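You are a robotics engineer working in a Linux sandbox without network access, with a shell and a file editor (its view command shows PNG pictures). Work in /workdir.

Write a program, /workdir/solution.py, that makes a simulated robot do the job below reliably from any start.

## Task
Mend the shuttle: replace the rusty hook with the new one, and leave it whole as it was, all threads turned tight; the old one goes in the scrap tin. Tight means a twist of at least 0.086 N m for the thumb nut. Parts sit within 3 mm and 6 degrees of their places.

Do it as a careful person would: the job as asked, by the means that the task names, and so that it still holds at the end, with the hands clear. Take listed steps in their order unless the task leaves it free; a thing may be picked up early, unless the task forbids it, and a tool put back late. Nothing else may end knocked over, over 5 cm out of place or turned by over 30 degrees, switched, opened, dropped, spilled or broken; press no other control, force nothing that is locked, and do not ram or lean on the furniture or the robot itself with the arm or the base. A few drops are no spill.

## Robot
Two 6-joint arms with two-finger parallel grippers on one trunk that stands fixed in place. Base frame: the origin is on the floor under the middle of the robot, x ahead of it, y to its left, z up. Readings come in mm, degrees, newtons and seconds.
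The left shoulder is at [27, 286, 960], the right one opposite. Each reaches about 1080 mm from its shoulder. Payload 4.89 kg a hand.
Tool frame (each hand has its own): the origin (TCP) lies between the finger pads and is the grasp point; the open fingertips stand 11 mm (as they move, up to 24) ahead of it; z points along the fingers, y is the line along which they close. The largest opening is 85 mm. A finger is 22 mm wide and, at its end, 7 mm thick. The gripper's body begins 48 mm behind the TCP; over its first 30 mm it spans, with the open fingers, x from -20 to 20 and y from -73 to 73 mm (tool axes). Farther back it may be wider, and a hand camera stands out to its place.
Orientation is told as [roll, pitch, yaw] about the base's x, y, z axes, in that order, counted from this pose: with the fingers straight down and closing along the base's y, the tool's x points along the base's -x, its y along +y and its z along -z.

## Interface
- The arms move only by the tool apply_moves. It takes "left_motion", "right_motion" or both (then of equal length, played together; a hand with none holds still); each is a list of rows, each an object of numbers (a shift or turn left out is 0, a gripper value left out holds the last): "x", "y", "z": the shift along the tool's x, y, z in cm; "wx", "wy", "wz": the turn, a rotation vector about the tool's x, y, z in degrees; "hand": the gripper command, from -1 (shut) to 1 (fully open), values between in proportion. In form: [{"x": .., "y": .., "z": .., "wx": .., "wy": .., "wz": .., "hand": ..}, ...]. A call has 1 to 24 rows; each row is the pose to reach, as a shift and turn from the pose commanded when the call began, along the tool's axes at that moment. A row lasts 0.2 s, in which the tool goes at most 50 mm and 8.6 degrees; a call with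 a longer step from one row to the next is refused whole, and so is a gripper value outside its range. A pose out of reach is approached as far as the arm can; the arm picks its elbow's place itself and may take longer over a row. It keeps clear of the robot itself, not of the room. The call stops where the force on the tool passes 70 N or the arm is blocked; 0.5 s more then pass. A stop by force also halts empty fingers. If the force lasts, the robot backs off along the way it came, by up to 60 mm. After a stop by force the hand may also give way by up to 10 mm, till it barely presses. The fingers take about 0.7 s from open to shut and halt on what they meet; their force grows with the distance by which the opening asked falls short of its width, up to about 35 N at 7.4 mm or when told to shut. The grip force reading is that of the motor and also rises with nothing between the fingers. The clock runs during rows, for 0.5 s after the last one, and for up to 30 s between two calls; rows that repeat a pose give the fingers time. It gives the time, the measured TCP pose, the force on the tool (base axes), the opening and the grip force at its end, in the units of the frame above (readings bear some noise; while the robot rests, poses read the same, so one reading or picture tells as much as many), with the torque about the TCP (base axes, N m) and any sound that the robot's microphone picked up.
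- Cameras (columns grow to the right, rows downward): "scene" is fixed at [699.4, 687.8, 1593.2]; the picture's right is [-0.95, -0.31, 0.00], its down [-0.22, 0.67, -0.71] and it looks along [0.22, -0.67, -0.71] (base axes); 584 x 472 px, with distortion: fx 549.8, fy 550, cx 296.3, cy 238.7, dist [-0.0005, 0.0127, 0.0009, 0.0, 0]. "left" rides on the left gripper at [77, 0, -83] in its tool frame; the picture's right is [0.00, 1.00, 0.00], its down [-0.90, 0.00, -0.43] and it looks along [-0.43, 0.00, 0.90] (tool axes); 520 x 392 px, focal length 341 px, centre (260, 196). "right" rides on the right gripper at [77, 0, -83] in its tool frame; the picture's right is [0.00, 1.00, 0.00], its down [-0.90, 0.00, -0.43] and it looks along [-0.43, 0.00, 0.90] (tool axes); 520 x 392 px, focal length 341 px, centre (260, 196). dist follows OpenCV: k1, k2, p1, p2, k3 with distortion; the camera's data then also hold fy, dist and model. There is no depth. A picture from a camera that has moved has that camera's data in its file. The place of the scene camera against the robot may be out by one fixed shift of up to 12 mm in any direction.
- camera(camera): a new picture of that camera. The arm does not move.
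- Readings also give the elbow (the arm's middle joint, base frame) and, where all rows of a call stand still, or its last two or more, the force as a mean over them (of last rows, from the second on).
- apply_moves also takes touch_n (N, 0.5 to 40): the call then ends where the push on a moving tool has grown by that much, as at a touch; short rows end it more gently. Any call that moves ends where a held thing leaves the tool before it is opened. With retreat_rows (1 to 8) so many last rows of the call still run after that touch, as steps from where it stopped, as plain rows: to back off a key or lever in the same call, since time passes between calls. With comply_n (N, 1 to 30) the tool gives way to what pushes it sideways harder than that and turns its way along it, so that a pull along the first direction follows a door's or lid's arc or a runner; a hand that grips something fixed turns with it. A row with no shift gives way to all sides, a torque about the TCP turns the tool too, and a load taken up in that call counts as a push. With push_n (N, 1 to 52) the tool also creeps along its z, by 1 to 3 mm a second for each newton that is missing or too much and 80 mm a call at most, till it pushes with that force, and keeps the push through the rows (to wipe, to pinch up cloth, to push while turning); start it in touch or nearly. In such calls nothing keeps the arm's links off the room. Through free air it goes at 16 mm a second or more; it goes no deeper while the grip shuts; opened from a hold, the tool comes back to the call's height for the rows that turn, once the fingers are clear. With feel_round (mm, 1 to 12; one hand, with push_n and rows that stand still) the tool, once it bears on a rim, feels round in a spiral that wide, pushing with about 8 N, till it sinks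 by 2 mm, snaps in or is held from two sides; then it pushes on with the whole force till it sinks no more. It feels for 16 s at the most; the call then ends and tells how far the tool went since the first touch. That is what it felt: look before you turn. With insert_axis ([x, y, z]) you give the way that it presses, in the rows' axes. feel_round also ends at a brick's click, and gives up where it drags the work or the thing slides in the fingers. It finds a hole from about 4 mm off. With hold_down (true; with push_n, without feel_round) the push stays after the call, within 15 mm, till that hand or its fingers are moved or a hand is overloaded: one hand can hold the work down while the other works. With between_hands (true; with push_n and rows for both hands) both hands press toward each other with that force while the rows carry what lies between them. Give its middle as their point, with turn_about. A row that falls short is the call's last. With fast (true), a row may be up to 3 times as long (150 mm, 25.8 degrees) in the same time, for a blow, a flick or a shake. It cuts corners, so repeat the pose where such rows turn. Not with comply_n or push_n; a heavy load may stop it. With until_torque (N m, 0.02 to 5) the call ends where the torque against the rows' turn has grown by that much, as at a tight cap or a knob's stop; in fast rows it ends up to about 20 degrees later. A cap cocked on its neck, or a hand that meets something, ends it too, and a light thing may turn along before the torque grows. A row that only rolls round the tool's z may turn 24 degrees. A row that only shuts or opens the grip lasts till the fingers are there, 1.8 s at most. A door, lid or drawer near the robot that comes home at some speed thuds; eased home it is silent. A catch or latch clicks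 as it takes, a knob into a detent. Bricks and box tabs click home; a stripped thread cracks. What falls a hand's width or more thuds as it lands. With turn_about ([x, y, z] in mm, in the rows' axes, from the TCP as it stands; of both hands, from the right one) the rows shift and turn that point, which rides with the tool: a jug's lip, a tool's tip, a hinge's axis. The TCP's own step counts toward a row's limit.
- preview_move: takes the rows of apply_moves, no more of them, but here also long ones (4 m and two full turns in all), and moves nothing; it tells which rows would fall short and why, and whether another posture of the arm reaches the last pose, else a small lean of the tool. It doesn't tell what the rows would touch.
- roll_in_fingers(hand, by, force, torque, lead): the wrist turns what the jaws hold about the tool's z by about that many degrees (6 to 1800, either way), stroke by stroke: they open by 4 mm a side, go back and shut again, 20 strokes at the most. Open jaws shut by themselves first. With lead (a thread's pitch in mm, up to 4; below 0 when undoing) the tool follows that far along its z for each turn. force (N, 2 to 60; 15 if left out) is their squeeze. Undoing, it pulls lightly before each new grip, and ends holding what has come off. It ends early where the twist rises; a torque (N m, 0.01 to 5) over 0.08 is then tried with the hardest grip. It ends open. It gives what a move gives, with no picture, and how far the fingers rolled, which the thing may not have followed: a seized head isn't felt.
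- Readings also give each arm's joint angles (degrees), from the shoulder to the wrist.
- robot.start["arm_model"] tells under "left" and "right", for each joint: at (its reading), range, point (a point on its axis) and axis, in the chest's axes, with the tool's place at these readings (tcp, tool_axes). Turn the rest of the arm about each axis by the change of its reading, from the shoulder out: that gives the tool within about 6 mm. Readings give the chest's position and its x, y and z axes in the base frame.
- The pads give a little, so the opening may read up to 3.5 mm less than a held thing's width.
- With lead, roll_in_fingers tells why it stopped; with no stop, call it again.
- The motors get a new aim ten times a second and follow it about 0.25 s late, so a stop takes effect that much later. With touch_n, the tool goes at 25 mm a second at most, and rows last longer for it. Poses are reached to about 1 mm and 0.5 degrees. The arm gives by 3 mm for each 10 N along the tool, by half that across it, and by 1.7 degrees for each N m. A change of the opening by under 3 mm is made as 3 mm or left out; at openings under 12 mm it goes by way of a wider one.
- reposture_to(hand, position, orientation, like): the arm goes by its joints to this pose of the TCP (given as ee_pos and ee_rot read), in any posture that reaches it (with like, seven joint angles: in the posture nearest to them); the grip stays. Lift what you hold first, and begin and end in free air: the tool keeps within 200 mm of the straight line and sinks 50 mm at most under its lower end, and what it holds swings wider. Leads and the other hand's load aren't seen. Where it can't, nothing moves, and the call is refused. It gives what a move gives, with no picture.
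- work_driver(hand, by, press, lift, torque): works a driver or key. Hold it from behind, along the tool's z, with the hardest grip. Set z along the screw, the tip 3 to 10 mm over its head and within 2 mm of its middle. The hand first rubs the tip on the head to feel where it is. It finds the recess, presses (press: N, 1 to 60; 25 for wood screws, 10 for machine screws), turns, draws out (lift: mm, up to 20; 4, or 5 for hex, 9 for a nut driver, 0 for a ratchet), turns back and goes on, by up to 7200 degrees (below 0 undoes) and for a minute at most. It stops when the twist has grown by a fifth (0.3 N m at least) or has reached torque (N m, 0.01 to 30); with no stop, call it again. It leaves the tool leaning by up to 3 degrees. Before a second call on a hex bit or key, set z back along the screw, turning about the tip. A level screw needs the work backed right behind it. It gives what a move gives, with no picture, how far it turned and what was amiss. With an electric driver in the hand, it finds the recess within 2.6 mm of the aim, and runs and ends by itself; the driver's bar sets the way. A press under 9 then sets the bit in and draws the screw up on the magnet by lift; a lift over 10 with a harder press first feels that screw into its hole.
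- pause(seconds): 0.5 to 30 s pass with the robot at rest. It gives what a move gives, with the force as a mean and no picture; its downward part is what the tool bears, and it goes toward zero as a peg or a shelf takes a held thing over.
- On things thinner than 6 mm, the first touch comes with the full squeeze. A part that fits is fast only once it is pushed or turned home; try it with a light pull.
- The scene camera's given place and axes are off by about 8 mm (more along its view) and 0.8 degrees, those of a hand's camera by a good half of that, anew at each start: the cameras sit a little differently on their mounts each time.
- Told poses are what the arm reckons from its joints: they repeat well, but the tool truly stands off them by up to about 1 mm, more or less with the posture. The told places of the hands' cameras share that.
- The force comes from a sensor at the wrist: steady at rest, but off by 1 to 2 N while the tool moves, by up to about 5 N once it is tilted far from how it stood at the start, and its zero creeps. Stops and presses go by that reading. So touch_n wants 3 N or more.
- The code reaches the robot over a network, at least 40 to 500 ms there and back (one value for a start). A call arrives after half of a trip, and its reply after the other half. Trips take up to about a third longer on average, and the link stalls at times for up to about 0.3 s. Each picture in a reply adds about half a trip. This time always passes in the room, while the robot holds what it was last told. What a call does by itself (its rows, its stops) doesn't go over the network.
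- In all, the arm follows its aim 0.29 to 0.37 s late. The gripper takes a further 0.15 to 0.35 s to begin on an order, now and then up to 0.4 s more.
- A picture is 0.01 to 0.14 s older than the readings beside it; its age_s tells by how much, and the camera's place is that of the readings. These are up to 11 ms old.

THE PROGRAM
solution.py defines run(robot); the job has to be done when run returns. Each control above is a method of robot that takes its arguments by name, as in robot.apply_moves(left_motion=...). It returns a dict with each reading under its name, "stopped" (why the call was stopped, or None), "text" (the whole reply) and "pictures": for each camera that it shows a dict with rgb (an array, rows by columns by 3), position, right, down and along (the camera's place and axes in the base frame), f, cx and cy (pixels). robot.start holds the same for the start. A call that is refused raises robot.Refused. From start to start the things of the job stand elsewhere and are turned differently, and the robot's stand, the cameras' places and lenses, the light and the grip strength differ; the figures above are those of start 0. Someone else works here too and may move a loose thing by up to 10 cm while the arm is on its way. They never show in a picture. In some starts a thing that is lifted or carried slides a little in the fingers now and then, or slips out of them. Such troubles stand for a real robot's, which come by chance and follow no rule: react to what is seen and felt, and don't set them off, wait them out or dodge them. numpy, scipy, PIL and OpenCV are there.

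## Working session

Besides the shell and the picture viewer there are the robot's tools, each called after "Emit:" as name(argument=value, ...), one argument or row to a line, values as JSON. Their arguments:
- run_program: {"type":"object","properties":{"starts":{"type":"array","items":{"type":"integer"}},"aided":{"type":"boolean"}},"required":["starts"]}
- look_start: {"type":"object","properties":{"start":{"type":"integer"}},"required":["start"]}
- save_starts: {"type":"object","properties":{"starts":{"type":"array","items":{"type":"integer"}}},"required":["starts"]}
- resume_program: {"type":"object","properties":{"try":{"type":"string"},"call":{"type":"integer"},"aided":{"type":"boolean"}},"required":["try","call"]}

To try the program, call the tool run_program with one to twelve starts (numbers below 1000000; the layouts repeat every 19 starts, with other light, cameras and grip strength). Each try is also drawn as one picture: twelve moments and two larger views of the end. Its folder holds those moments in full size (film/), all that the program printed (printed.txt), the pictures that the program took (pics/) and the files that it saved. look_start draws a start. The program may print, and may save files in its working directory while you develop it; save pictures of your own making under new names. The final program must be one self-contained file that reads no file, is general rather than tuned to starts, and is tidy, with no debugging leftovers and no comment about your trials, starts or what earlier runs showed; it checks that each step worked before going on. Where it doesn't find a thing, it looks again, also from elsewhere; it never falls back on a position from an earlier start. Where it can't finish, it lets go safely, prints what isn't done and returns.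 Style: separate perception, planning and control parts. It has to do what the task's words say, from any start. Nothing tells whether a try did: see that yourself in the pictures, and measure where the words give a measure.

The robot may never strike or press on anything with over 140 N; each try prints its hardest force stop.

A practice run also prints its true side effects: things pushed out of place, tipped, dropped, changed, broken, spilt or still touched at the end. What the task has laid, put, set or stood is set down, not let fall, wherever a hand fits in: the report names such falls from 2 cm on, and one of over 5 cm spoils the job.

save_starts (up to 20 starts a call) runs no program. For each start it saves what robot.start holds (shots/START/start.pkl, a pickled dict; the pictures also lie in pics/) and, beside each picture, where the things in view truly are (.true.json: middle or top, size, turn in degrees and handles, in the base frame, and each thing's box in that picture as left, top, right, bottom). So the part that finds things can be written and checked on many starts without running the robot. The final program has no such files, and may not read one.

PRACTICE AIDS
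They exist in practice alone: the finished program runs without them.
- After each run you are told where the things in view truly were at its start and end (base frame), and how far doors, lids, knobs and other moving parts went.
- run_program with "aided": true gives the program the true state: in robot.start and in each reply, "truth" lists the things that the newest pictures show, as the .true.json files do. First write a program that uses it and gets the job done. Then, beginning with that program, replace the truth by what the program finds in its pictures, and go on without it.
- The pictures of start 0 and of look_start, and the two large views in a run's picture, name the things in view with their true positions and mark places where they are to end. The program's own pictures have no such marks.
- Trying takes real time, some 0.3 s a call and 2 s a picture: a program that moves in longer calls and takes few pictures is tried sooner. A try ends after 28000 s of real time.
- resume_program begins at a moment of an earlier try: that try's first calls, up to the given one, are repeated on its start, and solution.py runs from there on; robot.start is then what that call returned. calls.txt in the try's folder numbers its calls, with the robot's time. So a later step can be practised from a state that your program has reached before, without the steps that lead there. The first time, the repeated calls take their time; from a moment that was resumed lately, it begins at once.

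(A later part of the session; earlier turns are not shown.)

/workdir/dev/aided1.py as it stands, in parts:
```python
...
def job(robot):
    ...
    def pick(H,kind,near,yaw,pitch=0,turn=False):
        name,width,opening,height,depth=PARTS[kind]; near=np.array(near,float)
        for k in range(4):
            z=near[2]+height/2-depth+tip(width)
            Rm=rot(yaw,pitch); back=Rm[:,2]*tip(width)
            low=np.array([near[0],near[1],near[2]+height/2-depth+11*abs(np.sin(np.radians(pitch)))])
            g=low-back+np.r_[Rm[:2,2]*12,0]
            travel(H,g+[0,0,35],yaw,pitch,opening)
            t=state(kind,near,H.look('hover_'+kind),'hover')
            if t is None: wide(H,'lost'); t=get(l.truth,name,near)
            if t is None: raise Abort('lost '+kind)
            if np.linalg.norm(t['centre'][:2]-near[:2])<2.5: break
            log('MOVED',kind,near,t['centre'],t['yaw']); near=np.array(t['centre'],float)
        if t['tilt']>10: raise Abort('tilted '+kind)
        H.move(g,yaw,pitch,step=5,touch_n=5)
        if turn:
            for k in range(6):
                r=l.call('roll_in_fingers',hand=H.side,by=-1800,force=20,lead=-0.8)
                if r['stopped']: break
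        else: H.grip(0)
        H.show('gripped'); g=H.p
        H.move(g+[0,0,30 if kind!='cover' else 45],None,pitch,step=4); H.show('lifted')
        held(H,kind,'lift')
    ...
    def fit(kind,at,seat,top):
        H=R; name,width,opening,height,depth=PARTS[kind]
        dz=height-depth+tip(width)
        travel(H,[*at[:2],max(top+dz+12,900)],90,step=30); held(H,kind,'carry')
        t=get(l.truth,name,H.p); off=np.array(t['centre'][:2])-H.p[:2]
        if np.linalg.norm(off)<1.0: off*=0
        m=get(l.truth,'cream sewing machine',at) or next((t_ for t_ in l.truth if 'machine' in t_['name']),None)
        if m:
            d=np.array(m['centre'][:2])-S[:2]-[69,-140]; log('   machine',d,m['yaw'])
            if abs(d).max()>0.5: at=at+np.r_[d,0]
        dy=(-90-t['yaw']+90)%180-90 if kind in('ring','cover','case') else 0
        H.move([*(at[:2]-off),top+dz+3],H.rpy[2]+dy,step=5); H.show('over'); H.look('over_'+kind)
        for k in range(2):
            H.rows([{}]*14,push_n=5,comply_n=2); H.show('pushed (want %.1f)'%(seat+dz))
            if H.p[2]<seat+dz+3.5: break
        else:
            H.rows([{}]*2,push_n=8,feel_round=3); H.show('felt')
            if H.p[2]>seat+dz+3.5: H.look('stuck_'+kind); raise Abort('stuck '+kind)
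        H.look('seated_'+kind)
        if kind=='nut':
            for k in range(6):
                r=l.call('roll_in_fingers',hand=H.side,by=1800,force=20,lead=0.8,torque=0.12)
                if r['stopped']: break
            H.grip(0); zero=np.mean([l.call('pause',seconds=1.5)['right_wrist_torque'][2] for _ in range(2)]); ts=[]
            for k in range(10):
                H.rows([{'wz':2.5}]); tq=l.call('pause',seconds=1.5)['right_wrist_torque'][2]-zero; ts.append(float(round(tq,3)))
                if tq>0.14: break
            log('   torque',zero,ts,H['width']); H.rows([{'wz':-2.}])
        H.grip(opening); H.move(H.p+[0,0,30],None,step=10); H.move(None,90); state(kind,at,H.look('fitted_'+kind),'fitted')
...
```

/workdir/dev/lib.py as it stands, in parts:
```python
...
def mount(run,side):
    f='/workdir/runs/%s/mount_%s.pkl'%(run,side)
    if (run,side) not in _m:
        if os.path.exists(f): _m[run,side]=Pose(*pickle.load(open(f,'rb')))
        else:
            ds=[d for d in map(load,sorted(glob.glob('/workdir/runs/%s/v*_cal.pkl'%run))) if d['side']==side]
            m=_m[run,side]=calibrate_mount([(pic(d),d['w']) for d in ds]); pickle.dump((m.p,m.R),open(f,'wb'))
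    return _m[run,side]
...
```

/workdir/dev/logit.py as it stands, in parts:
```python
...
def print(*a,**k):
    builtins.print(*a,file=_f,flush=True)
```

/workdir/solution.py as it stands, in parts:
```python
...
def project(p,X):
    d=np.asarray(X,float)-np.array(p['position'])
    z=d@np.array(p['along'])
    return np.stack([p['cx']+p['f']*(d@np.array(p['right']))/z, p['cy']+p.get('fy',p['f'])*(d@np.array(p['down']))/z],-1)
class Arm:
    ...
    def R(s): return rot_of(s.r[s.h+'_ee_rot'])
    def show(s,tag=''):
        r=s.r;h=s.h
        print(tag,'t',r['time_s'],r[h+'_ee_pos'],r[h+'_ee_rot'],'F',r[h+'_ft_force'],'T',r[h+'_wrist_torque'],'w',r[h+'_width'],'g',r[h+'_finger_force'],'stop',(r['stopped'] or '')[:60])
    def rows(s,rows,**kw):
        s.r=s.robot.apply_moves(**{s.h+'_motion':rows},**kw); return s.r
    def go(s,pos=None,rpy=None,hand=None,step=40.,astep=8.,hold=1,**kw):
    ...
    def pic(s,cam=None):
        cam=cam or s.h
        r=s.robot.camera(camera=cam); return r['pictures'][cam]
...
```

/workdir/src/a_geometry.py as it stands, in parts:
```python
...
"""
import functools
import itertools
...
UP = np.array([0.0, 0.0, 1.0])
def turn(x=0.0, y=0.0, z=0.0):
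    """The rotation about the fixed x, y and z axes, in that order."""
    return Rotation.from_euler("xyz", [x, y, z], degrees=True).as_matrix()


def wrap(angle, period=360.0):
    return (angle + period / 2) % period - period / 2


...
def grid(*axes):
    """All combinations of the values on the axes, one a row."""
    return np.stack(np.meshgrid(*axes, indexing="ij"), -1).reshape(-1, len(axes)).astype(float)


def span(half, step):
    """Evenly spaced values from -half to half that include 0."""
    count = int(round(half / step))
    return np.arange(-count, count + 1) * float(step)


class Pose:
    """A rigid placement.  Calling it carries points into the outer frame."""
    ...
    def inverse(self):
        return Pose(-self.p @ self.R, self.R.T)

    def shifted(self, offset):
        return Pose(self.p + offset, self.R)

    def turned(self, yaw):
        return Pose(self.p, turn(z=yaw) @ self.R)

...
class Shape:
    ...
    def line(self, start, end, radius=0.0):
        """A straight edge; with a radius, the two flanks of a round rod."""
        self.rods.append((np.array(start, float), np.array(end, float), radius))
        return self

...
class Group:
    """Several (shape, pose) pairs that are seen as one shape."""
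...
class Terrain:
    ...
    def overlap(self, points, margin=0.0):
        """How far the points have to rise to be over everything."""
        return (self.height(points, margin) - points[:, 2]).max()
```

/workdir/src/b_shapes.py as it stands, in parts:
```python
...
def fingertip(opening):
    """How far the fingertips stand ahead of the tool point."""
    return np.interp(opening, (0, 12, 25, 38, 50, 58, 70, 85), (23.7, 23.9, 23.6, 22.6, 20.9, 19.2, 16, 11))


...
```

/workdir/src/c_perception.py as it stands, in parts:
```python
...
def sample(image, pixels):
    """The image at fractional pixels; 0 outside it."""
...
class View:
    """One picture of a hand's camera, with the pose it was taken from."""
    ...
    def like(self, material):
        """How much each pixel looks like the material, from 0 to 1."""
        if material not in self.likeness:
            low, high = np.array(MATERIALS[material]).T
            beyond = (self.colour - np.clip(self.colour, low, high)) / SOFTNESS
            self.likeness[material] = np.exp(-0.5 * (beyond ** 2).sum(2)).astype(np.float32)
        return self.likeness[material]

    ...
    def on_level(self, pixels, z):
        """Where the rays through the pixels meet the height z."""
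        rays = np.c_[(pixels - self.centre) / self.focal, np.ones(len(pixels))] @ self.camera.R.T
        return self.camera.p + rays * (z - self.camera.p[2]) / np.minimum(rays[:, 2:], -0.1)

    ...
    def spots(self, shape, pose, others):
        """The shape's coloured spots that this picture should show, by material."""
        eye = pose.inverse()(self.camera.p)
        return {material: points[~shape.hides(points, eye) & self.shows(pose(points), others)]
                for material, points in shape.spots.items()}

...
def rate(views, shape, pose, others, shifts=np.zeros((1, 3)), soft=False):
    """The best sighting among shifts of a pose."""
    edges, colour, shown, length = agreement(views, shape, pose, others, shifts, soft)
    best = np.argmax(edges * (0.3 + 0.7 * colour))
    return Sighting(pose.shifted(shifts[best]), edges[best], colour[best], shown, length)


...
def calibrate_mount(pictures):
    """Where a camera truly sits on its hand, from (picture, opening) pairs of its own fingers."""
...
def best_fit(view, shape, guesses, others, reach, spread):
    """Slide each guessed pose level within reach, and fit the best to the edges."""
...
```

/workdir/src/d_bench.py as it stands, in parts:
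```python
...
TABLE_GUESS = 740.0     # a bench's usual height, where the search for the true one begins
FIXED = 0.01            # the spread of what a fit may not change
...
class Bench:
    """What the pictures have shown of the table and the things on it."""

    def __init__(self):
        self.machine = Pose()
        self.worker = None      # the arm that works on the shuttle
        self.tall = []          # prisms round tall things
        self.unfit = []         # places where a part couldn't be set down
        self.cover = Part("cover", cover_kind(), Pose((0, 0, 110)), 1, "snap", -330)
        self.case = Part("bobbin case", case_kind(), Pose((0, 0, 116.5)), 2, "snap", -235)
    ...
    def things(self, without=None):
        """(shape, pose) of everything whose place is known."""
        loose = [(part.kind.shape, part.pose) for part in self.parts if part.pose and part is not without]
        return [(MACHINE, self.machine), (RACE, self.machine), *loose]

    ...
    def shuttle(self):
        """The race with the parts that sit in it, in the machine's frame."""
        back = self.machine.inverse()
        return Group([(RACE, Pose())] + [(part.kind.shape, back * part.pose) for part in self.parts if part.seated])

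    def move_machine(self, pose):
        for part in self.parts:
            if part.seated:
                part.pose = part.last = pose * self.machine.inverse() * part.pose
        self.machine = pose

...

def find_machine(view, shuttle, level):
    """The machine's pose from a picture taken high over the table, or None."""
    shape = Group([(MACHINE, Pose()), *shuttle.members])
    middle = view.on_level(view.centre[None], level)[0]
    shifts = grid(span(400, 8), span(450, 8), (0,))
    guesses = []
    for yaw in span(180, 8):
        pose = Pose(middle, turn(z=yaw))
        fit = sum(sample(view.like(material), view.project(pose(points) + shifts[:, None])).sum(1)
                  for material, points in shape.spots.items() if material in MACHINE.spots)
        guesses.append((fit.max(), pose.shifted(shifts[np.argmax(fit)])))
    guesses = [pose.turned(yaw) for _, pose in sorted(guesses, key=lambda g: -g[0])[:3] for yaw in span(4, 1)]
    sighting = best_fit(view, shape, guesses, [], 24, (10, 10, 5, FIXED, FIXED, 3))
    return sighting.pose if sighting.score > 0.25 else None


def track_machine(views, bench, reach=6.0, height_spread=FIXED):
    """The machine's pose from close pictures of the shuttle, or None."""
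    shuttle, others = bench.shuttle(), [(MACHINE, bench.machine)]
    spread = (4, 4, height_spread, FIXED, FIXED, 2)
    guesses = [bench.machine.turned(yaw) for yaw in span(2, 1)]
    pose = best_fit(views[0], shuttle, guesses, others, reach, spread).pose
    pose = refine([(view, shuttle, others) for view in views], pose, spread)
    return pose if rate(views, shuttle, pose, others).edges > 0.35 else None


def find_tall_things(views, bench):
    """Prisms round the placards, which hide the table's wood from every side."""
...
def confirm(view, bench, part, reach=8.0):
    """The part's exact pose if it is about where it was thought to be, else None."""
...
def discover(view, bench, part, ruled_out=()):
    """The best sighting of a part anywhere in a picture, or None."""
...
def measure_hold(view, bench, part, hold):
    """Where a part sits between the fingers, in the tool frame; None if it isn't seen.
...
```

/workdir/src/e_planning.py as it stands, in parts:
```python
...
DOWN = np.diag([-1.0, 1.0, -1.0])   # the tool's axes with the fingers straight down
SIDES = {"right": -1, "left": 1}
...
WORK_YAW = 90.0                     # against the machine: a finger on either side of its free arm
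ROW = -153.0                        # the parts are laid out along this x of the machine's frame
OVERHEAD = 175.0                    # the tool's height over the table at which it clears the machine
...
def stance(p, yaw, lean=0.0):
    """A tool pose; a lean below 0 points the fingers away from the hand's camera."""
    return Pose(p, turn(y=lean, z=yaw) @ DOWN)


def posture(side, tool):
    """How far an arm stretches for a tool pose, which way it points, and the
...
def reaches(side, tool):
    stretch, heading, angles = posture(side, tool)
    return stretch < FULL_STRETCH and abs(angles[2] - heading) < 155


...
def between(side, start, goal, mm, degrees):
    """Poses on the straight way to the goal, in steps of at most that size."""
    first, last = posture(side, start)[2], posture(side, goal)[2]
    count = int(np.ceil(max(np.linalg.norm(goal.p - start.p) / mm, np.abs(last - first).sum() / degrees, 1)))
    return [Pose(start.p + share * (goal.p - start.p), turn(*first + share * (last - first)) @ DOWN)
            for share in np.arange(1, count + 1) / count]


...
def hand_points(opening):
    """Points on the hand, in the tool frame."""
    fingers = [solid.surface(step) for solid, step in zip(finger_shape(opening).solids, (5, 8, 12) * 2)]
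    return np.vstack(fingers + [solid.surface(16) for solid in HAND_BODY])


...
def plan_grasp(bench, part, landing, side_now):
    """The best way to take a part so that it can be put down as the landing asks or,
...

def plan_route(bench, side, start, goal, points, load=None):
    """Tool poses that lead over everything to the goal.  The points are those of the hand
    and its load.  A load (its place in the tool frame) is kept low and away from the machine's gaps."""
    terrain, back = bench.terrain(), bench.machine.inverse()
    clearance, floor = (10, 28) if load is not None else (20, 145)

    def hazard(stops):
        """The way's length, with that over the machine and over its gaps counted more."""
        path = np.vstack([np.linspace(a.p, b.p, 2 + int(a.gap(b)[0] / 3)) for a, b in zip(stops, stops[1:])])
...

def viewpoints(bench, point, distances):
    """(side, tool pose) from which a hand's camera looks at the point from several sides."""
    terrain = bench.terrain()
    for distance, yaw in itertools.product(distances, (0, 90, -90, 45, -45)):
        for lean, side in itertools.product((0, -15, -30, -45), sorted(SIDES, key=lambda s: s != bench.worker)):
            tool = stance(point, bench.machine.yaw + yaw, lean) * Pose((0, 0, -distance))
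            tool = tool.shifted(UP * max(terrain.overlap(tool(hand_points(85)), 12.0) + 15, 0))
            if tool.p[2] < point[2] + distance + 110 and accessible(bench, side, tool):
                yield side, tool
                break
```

```bash
cd /workdir; python - <<'E'
s=open('src/d_bench.py').read()
a=s.index('def find_machine'); b=s.index('def track_machine')
s=s[:a]+'''def find_machine(view, shuttle):
    """The machine's pose from a picture taken high over the table, or None."""
    shape, spread = Group([(MACHINE, Pose()), *shuttle.members]), (10, 10, 5, FIXED, FIXED, 3)
    middle = view.on_level(view.centre[None], TABLE_GUESS)[0]
    shifts = grid(span(400, 8), span(450, 8), (0,))
    by_colour = []
    for yaw in span(180, 8):
        pose = Pose(middle, turn(z=yaw))
        fit = sample(view.like("blue"), view.project(pose(shape.spots["blue"]) + shifts[:, None])).sum(1)
        by_colour.append((fit.max(), pose.shifted(shifts[np.argmax(fit)])))
    best = [pose for _, pose in sorted(by_colour, key=lambda entry: -entry[0])[:3]]
    pose = best_fit(view, shape, [pose.turned(yaw) for pose in best for yaw in span(4, 1)], [], 24, spread).pose
    sight = pose((0, -100, 110)) - view.camera.p
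    sighting = best_fit(view, shape, [pose.shifted(sight * z / sight[2]) for z in span(40, 8)], [], 12, spread)
    return sighting.pose if sighting.score > 0.25 else None


'''+s[b:]
open('src/d_bench.py','w').write(s)
s=open('src/e_planning.py').read()
a=s.index('def plan_route'); b=s.index('def viewpoints')
s=s[:a]+'''def ways(bench, start, goal):
    """Ways from start to goal, as tool poses at the table's height: the straight one, and those
    by way of the row or the free arm's end.  These do their turning away from both ends."""
    back = bench.machine.inverse()
    gates = [(ROW, np.clip(back(pose.p)[1], -330, 130), 0) for pose in (start, goal)] + [(ROW, 130, 0), (0, 115, 0)]
    start, goal = (pose.shifted(UP * (bench.level - pose.p[2])) for pose in (start, goal))
    yield [start, goal]
    for first, second in itertools.product(bench.machine(gates), repeat=2):
        stops = [start, Pose(first, start.R), Pose(second, goal.R), goal]
        yield [start] + [b for a, b in zip(stops, stops[1:-1]) if np.greater(a.gap(b), (15, 25)).any()
                         and np.greater(b.gap(goal), (15, 25)).any()] + [goal]


def plan_route(bench, side, start, goal, points, loaded):
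    """Tool poses that carry the points of the hand and its load over everything to above the goal.
    A load is kept low, and away from the machine's gaps, out of which nothing can be picked."""
    terrain, back = bench.terrain(), bench.machine.inverse()
    clearance, floor = (10, 28) if loaded else (20, 145)

    def cost(way):
        path = np.vstack([np.linspace(a.p, b.p, 4 + int(a.gap(b)[0] / 3)) for a, b in zip(way, way[1:])])
        over = ((back(path)[:, :2] > (-75, -325)) & (back(path)[:, :2] < (215, 62))).all(1)
        gaps = over & (terrain.height(path) < bench.level + 50)
        return len(path) + loaded * (3 * over.sum() + 20 * gaps.sum())

    routes = []
    for way in sorted(ways(bench, start, goal), key=cost):
        route = []
        for a, b in zip(way, way[1:]):
            swept = np.vstack([pose(points) for pose in [a, *between(side, a, b, 14, 8)]])
            height = max(terrain.overlap(swept, 9.0) + clearance, bench.level + floor - swept[:, 2].min())
            route += [a.shifted(UP * height), b.shifted(UP * height)]
        if all(reaches(side, pose) and pose.p[2] < bench.level + OVERHEAD + 60 for pose in route[1:]):
            return route
        routes.append(route)
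    return min(routes, key=lambda route: max(posture(side, pose)[0] for pose in route[1:]))


'''+s[b:]
open('src/e_planning.py','w').write(s)
E
cat > src/f_control.py <<'E'
# =============================================================================
# Control
# =============================================================================
BRISK, STEADY, GENTLE, FEELING = 200.0, 100.0, 25.0, 10.0   # speeds in mm a second
HOVER = 35.0                # how far over a grasp the hand stops to look
TIGHT = 0.086               # N m
REST = {side: stance((500, 380 * sign, 1090), 0) for side, sign in SIDES.items()}
LOOKOUTS = [("left", stance((620, 250, 1080), 0)), ("left", stance((700, 150, 1080), 0, -15)),
            ("right", stance((600, -120, 1080), 0)), ("right", stance((640, -300, 1080), 0)),
            ("right", stance((700, 0, 1080), 0, -15)), ("left", stance((560, 400, 1080), 0))]


class Mishap(Exception):
    """A step went wrong, but can be tried again."""


class Failure(Exception):
    """The job can't be finished."""


class Link:
    """The robot, its last readings and what it has heard."""

    def __init__(self, robot):
        self.robot, self.reply, self.heard = robot, robot.start, ""

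    def call(self, control, **arguments):
        """Use a control; gives why it stopped early, or an empty text."""
        self.reply = getattr(self.robot, control)(**arguments)
        self.heard += "".join(line for line in self.reply["text"].splitlines() if line.startswith("heard"))
        return self.reply["stopped"] or ""


class Arm:
    """One arm with its gripper and camera."""

    def __init__(self, link, side):
        self.link, self.side, self.mount = link, side, CAMERA_MOUNT

    def reading(self, name):
        return self.link.reply[f"{self.side}_{name}"]

    @property
    def tool(self):
        return Pose(self.reading("ee_pos"), turn(*self.reading("ee_rot")) @ DOWN)

    @property
    def width(self):
        return self.reading("width")

    def play(self, rows, **options):
        return self.link.call("apply_moves", **{f"{self.side}_motion": rows}, **options)

    def move(self, goal, speed, **options):
        """Go straight to a tool pose; gives why the arm stopped early, if it did."""
        poses = between(self.side, self.tool, goal, 0.2 * speed, np.clip(0.05 * speed, 2, 8))
        for first in range(0, len(poses), 22):
            back, rows = self.tool.inverse(), []
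            for pose in poses[first:first + 22]:
                step = back * pose
                values = np.r_[step.p / 10, Rotation.from_matrix(step.R).as_rotvec(degrees=True)]
                rows.append(dict(zip(("x", "y", "z", "wx", "wy", "wz"), values.tolist())))
            stopped = self.play(rows + rows[-1:], **options)
            if stopped or self.tool.gap(pose)[0] > 8:
                return stopped or "it fell short"
        return ""

    def rise(self, height):
        return self.move(self.tool.shifted(UP * height), STEADY / 2)

    def grip(self, opening):
        self.play([{"hand": min(opening / 42.5 - 1, 1.0)}])

    def push(self, force, rows=10, **options):
        return self.play([{}] * rows, push_n=force, **options)

    def roll(self, **options):
        """Roll what the fingers hold till that stops by itself; gives why it did."""
        for _ in range(6):
            stopped = self.link.call("roll_in_fingers", hand=self.side, force=20, **options)
            if stopped:
                return stopped
        return ""

    def picture(self):
        return self.link.robot.camera(camera=self.side)["pictures"][self.side]

    def look(self):
        return View(self.picture(), self.tool, self.width, self.mount)

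    def calibrate(self):
        pictures = []
        for opening in (20, 50, 85):
            self.grip(opening)
            pictures.append((self.picture(), self.width))
        self.mount = calibrate_mount(pictures)


class Handler:
    """Finds parts and moves them about, with one arm at a time."""

    def __init__(self, robot):
        self.link, self.bench = Link(robot), Bench()
        self.arms = {side: Arm(self.link, side) for side in SIDES}
        self.arm = self.arms["right"]
        self.load, self.hold = None, None   # the part in the fingers and its pose in the tool frame
        self.shuttle_touched = False        # since it was last looked at

    # ---- the empty hand -----------------------------------------------------
    def travel(self, side, goal, opening):
        """Bring an empty hand over everything to a pose, feeling its way down."""
        if side != self.arm.side:
            self.travel(self.arm.side, REST[self.arm.side], 85)
            self.arm = self.arms[side]
        arm = self.arm
        offset = arm.tool.p - goal.p
        if np.hypot(*offset[:2]) > 12 or arm.tool.gap(goal)[1] > 25:
            points = np.vstack([hand_points(round(arm.width)), hand_points(opening)])
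            route = plan_route(self.bench, side, arm.tool, goal, points, loaded=False)
            if route[0].p[2] > arm.tool.p[2] + 1:
                arm.move(route[0], STEADY)
            for pose in route[1:]:
                if arm.move(pose.shifted(UP * max(goal.p[2] - pose.p[2], 0)), BRISK).startswith("stopped"):
                    raise Mishap("the hand met something on its way")
        elif offset[2] < 0:
            arm.rise(-offset[2])
        if abs(arm.width - opening) > 2.5:
            arm.grip(opening)
        if np.greater(arm.tool.gap(goal), 1.5).any() and arm.move(goal, GENTLE, touch_n=6):
            arm.rise(10)
            raise Mishap("the hand met something on its way down")

    def look_from(self, side, tool, opening=85):
        self.travel(side, tool, opening)
        return self.arm.look()

    # ---- looking ------------------------------------------------------------
    def survey(self):
        """Find the machine, the tall things, the tin and the new hook."""
        bench, views = self.bench, []
        for arm in self.arms.values():
            arm.calibrate()
        for part in (*bench.keepers, bench.old_hook):
            bench.place(part, part.seat)
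        pose = None
        for side, tool in LOOKOUTS:
            if side != self.arm.side:
                self.arm.move(REST[self.arm.side], BRISK)
                self.arm = self.arms[side]
            self.arm.move(tool, BRISK)
            views.append(self.arm.look())
            pose = find_machine(views[-1], bench.shuttle()) if len(views) >= 3 else None
            if pose:
                break
        if not pose:
            raise Failure("the sewing machine isn't to be seen")
        bench.move_machine(pose)
        bench.worker = min(SIDES, key=lambda side: posture(side, self.over_shuttle())[0] + 60 * SIDES[side])
        bench.tall = find_tall_things(views, bench)
        self.look_at_shuttle(height_spread=5)
        for part in (bench.tin, bench.new_hook):
            part.last = bench.machine.shifted(bench.machine.R @ (0, 200, 0))
            sightings = filter(None, (discover(view, bench, part) for view in views))
            sighting = max(sightings, key=lambda s: s.evidence, default=None)
            if sighting:
                bench.place(part, sighting.pose)
            else:
                self.search(part)

    def over_shuttle(self, yaw=WORK_YAW):
        return stance(self.bench.machine((0, 0, 162)), self.bench.machine.yaw + yaw)

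    def look_at_shuttle(self, yaws=(WORK_YAW,), height_spread=FIXED):
        """Measure where the machine stands, for it slides when pushed; gives the pictures."""
        bench = self.bench
        for side, tool in [*LOOKOUTS[2:5], (None, None)]:
            views = [self.look_from(bench.worker, self.over_shuttle(yaw), 70) for yaw in yaws]
            pose = track_machine(views, bench, height_spread)
            if pose:
                bench.move_machine(pose)
                self.shuttle_touched = False
                return views
            pose = side and find_machine(self.look_from(side, tool), bench.shuttle())
            if pose:
                bench.move_machine(pose.shifted(UP * (bench.level - pose.p[2])))
        raise Failure("the shuttle isn't to be seen")

    def search(self, part):
        """Look for a part from ever farther off, and check from nearby what seems to be it."""
        bench, ruled_out = self.bench, []
        for side, tool in itertools.chain(viewpoints(bench, part.last.p, (90, 280)), LOOKOUTS):
            sighting = discover(self.look_from(side, tool), bench, part, ruled_out)
            if sighting and sighting.pose.gap(tool)[0] > 150:
                place = sighting.pose.p
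                closer = (discover(self.look_from(*viewpoint), bench, part, ruled_out)
                          for viewpoint in itertools.islice(viewpoints(bench, place, (90,)), 2))
                sighting = next(filter(None, closer), None)
                ruled_out.append(place)
            if sighting:
                return bench.place(part, sighting.pose)
        raise Failure(f"the {part.name} isn't to be seen")

    # ---- taking -------------------------------------------------------------
    def approach(self, part, landing):
        """Come over a part, as it lies now, ready to take it; gives the grasp."""
        bench, looked = self.bench, False
        for _ in range(8):
            for thing in bench.parts:
                if not thing.pose:
                    self.search(thing)
                    looked = False
            grasp = plan_grasp(bench, part, landing, self.arm.side)
            if not grasp:
                raise Failure(f"no hand can get at the {part.name}")
            hover = grasp.tool.shifted(UP * HOVER)
            if looked and grasp.side == self.arm.side and np.less(self.arm.tool.gap(hover), (10, 15)).all():
                self.arm.move(hover, GENTLE)
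                return grasp
            view, looked = self.look_from(grasp.side, hover, grasp.opening), True
            if part.seated:
                bench.move_machine(track_machine([view], bench) or bench.machine)
            bench.place(part, confirm(view, bench, part))
        raise Mishap("it doesn't stay where it was seen")

    def take(self, part, grasp):
        arm = self.arm
        self.shuttle_touched |= part.seated
        arm.move(grasp.tool, 0.8 * GENTLE, touch_n=5)
        if arm.tool.gap(grasp.tool)[0] > 3:
            self.bench.place(part, None)
            raise Mishap("the fingers met something")
        place = (arm.tool.inverse() * grasp.tool)(grasp.hold.p)
        if part.seated and part.fastening == "thread":
            if "come off" not in arm.roll(by=-1800, lead=-0.8):
                raise Mishap("it hasn't come off its thread")
        else:
            arm.grip(0)
        self.load, self.hold = part, Pose(place * (1, 0, 1), grasp.hold.R)
        self.bench.place(part, None)
        self.check_grip()

    def check_grip(self):
        part = self.load
        part.last = self.arm.tool * self.hold
        if not -2.5 < self.arm.width - part.kind.width < 3.5:
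            self.load = None
            self.link.call("pause", seconds=1.5)
            raise Mishap("it isn't between the fingers")

    # ---- the loaded hand ----------------------------------------------------
    def carry(self, landing):
        """Bring the load over its landing, and see how it sits in the fingers by then."""
        arm, part = self.arm, self.load
        points = np.vstack([hand_points(part.kind.width), self.hold(part.kind.points)])
        route = plan_route(self.bench, arm.side, arm.tool, self.aim(landing), points, loaded=True)
        if route[0].p[2] > arm.tool.p[2] + 1:
            self.lift(route[0])
        for pose in route[1:]:
            if np.greater(arm.tool.gap(pose), 1.5).any():
                stopped = arm.move(pose, STEADY)
                self.check_grip()
                if stopped:
                    raise Mishap("the hand met something on its way")
        view = arm.look()
        hold = measure_hold(view, self.bench, part, self.hold)
        self.hold = hold or self.hold
        return view, hold is not None

    def lift(self, goal):
        """Draw the load straight up; if it catches, give way to the side."""
        arm, part = self.arm, self.load
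        for options in ({"touch_n": 40 if part.fastening == "snap" else 15}, {"touch_n": 30, "comply_n": 3}):
            arm.move(goal, 0.8 * GENTLE, **options)
            self.check_grip()
            if arm.tool.p[2] > goal.p[2] - 3:
                return
        self.let_go(None)
        raise Mishap("it is stuck")

    def aim(self, landing):
        tool = landing(self.bench, self.load, self.arm.side, self.hold)
        if not tool:
            raise Mishap("it can't be put down from this hold")
        return tool

    def let_go(self, pose):
        self.arm.grip(self.load.kind.width + 12)
        self.bench.place(self.load, pose)
        self.load = None

    def set_down(self, landing):
        """Stand the load in the row or in the tin."""
        arm, bench, part = self.arm, self.bench, self.load
        view, _ = self.carry(landing)
        if landing is tin_landing:
            bench.place(bench.tin, confirm(view, bench, bench.tin, reach=20))
            if not bench.tin.pose:
                raise Mishap("the tin isn't where it was")
        tool = self.aim(landing)
        if np.hypot(*(tool.p - arm.tool.p)[:2]) > 4 or arm.tool.gap(tool)[1] > 8:
            self.carry(landing)
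            tool = self.aim(landing)
        touched = arm.move(tool.shifted(-6 * UP), FEELING, touch_n=4)
        self.check_grip()
        if arm.tool.p[2] > tool.p[2] + 3:
            arm.push(8)
        if not touched or arm.tool.p[2] > tool.p[2] + 6:
            bench.unfit.append(tool(self.hold.p))
            raise Mishap("the place isn't free")
        self.let_go(tool * self.hold)
        arm.rise(HOVER)
        bench.place(part, confirm(arm.look(), bench, part))
        if not part.pose:
            raise Mishap("it doesn't stand where it was put")

    def transfer(self, part, landing, put):
        """Take a part and put it in its next place, mending whatever goes wrong on the way.
        Where no one hold serves for both, the part is stood in the row and taken anew."""
        for _ in range(8):
            try:
                if self.load:
                    self.set_down(row_landing)
                    if landing is row_landing:
                        return
                if self.shuttle_touched and (landing is seat_landing or not part.seated):
                    self.look_at_shuttle()
                self.take(part, self.approach(part, landing))
                if landing(self.bench, part, self.arm.side, self.hold):
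                    return put(landing)
            except Mishap as mishap:
                print(f"{part.name}: {mishap}")
                if not self.load and self.arm.width > 5:
                    self.arm.grip(self.arm.width + 8)
        raise Failure(f"the {part.name} couldn't be put in its place")


class Mender(Handler):
    """Takes the shuttle apart and builds it up again."""

    def fit(self, landing):
        """Put the load in its seat and fasten it."""
        arm, bench, part = self.arm, self.bench, self.load
        for _ in range(2):
            if not self.carry(landing)[1]:
                raise Mishap("it sits askew in the fingers")
            tool = self.aim(landing)
            entry = bench.terrain().overlap((tool * self.hold)(part.kind.points), 2.0)
            arm.move(tool.shifted(UP * (entry + 2.5)), GENTLE, touch_n=5)
            self.check_grip()
            self.shuttle_touched, self.link.heard = True, ""
            if self.sink(tool):
                break
        else:
            raise Mishap("it doesn't go into its seat")
        resting = tool * self.hold
        if part.fastening == "thread":
            self.screw_on()
        else:
            self.let_go(resting)
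        if part.fastening == "snap":
            self.press_home(part)
        bench.place(part, resting.shifted(-UP * part.proud))
        view, = self.look_at_shuttle()
        bench.place(part, confirm(view, bench, part))
        if not part.seated:
            raise Mishap("it isn't in its seat")

    def sink(self, tool):
        """Push the load down to that tool pose, feeling round for the way in if it stands on a rim."""
        arm = self.arm
        snug = 1.2 if self.load.fastening == "thread" else 2.2

        def settle():
            for _ in range(5):
                before = arm.tool.p[2]
                arm.push(5, rows=14, comply_n=2)
                self.check_grip()
                if before - arm.tool.p[2] < 1 or arm.tool.p[2] < tool.p[2] + 0.7:
                    break
            return arm.tool.p[2] - tool.p[2]

        gap = settle()
        if gap < snug:
            return gap > -3.5
        held = "held from two sides" in arm.push(8, rows=2, feel_round=3)
        self.check_grip()
        return held and settle() < 3.2

    def screw_on(self):
        """Run the held nut down its stud and turn it tight."""
        arm, part = self.arm, self.load
        start, part.last, self.load = arm.tool.p[2], arm.tool * self.hold, None
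        for _ in range(3):
            if "twist" not in arm.roll(by=1800, lead=0.8, torque=0.12):
                break
            if self.turn_tight() > 1.6 * TIGHT and start - arm.tool.p[2] > part.proud / 2:
                return
        raise Mishap("it doesn't turn tight")

    def turn_tight(self):
        """Turn the nut between the open fingers with the hardest grip; gives the greatest twist."""
        arm = self.arm
        opening = arm.width
        arm.move(stance(arm.tool.p, self.bench.machine.yaw + WORK_YAW), BRISK)
        arm.grip(0)
        zero, greatest = arm.reading("wrist_torque")[2], 0.0
        for _ in range(22):
            arm.play([{"wz": 4.0}])
            greatest = max(greatest, arm.reading("wrist_torque")[2] - zero)
            if greatest > 2 * TIGHT:
                break
        arm.grip(opening + 2)
        return greatest

    def press_home(self, part):
        """Press on a part's top with shut fingers till it is heard to snap in."""
        arm = self.arm
        top = stance(part.pose.p + UP * (part.kind.height / 2 + fingertip(0)), self.bench.machine.yaw + WORK_YAW)
        arm.move(top.shifted(12 * UP), STEADY / 2)
        arm.grip(0)
        arm.move(top.shifted(-5 * UP), FEELING, touch_n=4)
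        for force in (14, 21, 28, 34, 40):
            if "snap" not in self.link.heard:
                arm.push(force, rows=8)
        arm.grip(12)
        arm.rise(12)
        if "snap" not in self.link.heard:
            raise Mishap("it doesn't snap in")

    def steps(self):
        """The job, as (what is to be done, the call that does it)."""
        bench = self.bench

        def move(part, landing, put):
            return functools.partial(self.transfer, part, landing, put)

        yield "look over the table", self.survey
        for part in bench.keepers:
            yield f"take off the {part.name}", move(part, row_landing, self.set_down)
            if part is bench.cover:
                yield "measure the open shuttle", lambda: self.look_at_shuttle((0, WORK_YAW), height_spread=2)
        yield "put the rusty hook in the tin", move(bench.old_hook, tin_landing, self.set_down)
        yield "look at the new hook", lambda: self.search(bench.new_hook)
        for part in (bench.new_hook, *reversed(bench.keepers)):
            yield f"fit the {part.name}", move(part, seat_landing, self.fit)

    def stand_clear(self):
        """Set down whatever is still held, and take the hand away."""
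        for _ in range(3):
            with contextlib.suppress(Mishap):
                if self.load:
                    self.set_down(row_landing)
        if self.load:
            self.arm.move(self.arm.tool.shifted(-200 * UP), FEELING, touch_n=4)
            self.let_go(None)
        with contextlib.suppress(Mishap):
            self.travel(self.arm.side, REST[self.arm.side], 85)


def run(robot):
    mender = Mender(robot)
    steps = list(mender.steps())
    try:
        while steps:
            steps[0][1]()
            steps.pop(0)
        print("The shuttle is mended, and the rusty hook is in the tin.")
    except (Mishap, Failure, robot.Refused) as trouble:
        print(f"Stopped: {trouble}. Not done: {', '.join(name for name, _ in steps)}.")
    mender.stand_clear()
E
sed -i 's/^import functools/import contextlib\nimport functools/' src/a_geometry.py
sed -i 's/def track_machine(views, bench, reach=6.0, height_spread=FIXED)/def track_machine(views, bench, height_spread=FIXED)/; s/pose = best_fit(views\[0\], shuttle, guesses, others, reach, spread).pose/pose = best_fit(views[0], shuttle, guesses, others, 9, spread).pose/' src/d_bench.py
cat > dev/wrap.py <<'E'


# ---- development wrapper ----
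import pickle as _pk, time as _time, traceback as _tb
_f=open('log.txt','w'); np.set_printoptions(suppress=True,precision=1)
def _log(*a): print(*a,file=_f,flush=True)
_st={'n':0,'truth':[],'calls':0,'job':None}
def _ps(p): return 'None' if p is None else '%s y%.1f t%.0f'%(np.round(p.p,1),p.yaw,p.tilt)
_call=Link.call
def _call2(s,control,**k):
    r=_call(s,control,**k); _st['calls']+=1
    side=k.get('hand') or ('left' if 'left_motion' in k else 'right'); R=s.reply
    ex=[l[:100] for l in R['text'].split('\n') if not l.startswith(('time_s','left_','right_','chest','left joints','right joints','stops so far')) and 'changed by as much' not in l]
    opt={a:b for a,b in k.items() if 'motion' not in a and a!='hand'}
    _log('      c%d %.0f %s %s %s w%.1f F%s T%.2f'%(_st['calls'],R['time_s'],side[0],R[side+'_ee_pos'],R[side+'_ee_rot'],R[side+'_width'],R[side+'_ft_force'],R[side+'_wrist_torque'][2]),opt or '',ex or '')
    return r
Link.call=_call2
def _picture(s):
    r=s.link.robot.camera(camera=s.side); _st['calls']+=1; _st['n']+=1; pic=dict(r['pictures'][s.side]); rgb=pic.pop('rgb')
    _st['truth']=r.get('truth',[]); j=_st['job']; b=j.bench
    st=dict(machine=(b.machine.p,b.machine.R),parts={p.name:(p.pose and (p.pose.p,p.pose.R),p.last and (p.last.p,p.last.R),p.seated) for p in b.parts},tall=[t.outline for t in b.tall],
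            load=j.load and j.load.name,hold=j.hold and (j.hold.p,j.hold.R),mount=(s.mount.p,s.mount.R),worker=b.worker)
    import sys; fr=sys._getframe(1); names=[]
    while fr:
        if fr.f_code.co_name in('calibrate','survey','look_at_shuttle','search','approach','carry','set_down','fit','align_beak'): names.append(fr.f_code.co_name)
        fr=fr.f_back
    tag={'calibrate':'cal'}.get(names[0],names[0]) if names else 'x'
    _pk.dump(dict(pic=pic,side=s.side,p=s.tool.p,rpy=s.reading('ee_rot'),w=s.width,truth=_st['truth'],tag=tag,t=s.link.reply['time_s'],state=st),open('v%03d_%s.pkl'%(_st['n'],tag),'wb'))
    cv2.imwrite('v%03d_%s.png'%(_st['n'],tag),rgb[...,::-1]); _log('    v%03d %s c%d'%(_st['n'],tag,_st['calls']))
    return r['pictures'][s.side]
Arm.picture=_picture
def _true(part,near):
    c=[t for t in _st['truth'] if (part.name.split()[-1] in t['name'] if 'hook' not in part.name else t['name']==part.name) and ('case' in t['name'])==('case' in part.name) and 'centre' in t]
    if not c: return ''
    t=min(c,key=lambda t:np.linalg.norm(np.array(t['centre'])-near)); return '| true %s y%.0f t%s'%(t['centre'],wrap(t['yaw']+90),t.get('tilt'))
def _trace(name,fmt):
    f=globals()[name]
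    def g(*a,**k):
        t=_time.process_time(); r=f(*a,**k); _log('   ',name,fmt(r,*a),'(%.1fs)'%(_time.process_time()-t)); return r
    globals()[name]=g
_trace('confirm',lambda r,v,b,p,*a:'%s %s sc %s %s'%(p.name,_ps(r),r and '%.2f'%rate([v],p.kind.shape,r,b.things(p)).score,_true(p,p.pose.p)))
_trace('discover',lambda r,v,b,p,*a:'%s %s %s %s'%(p.name,_ps(r and r.pose),r and '%.2f'%r.score,_true(p,p.last.p)))
_trace('measure_hold',lambda r,v,b,p,h:'%s %s -> %s world %s %s'%(p.name,np.round(h.p,1),r and np.round(r.p,1),_ps(r and v.tool*r),_true(p,v.tool.p)))
_trace('track_machine',lambda r,*a:_ps(r)+str([(t['centre'],t['yaw']) for t in _st['truth'] if 'machine' in t['name']]))
_trace('find_machine',lambda r,*a:_ps(r))
_trace('plan_grasp',lambda r,b,p,*a:'%s %s'%(p.name,r and (r.side,np.round(r.tool.p,1),np.round(posture(r.side,r.tool)[2]),r.opening,round(r.cost,1))))
_transfer=Handler.transfer
def _transfer2(s,part,landing,put): _log('== %s %s'%(part.name,landing.__name__)); return _transfer(s,part,landing,put)
Handler.transfer=_transfer2
_init=Handler.__init__
def _init2(s,robot): _init(s,robot); _st['job']=s
Handler.__init__=_init2
for _c in (Mishap,Failure):
    def _mk(c):
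        def i(s,*a): Exception.__init__(s,*a); _log('!! %s %s'%(c.__name__,a))
        c.__init__=i
    _mk(_c)
_sink=Mender.sink
def _sink2(s,tool): _log('    sink to',_ps(tool)); r=_sink(s,tool); _log('    sunk',r,np.round(s.arm.tool.p-tool.p,1)); return r
Mender.sink=_sink2
_run=run
def run(robot):
    try: _run(robot)
    except Exception: _log(_tb.format_exc()); raise
    _log('END')
E
cat > dev/build.sh <<'E'
#!/bin/bash
# build.sh [extra dev files...] ; with "clean" builds the final program
cd /workdir
if [ "$1" = clean ]; then cat src/[a-z]_*.py > solution.py; else cat src/[a-z]_*.py dev/wrap.py "$@" > solution.py; fi
python -m py_compile solution.py && wc -l solution.py
E
chmod +x dev/build.sh; dev/build.sh; python -m pyflakes solution.py 2>&1 | head
```

```text
1526 solution.py
python3.13: No module named pyflakes
```

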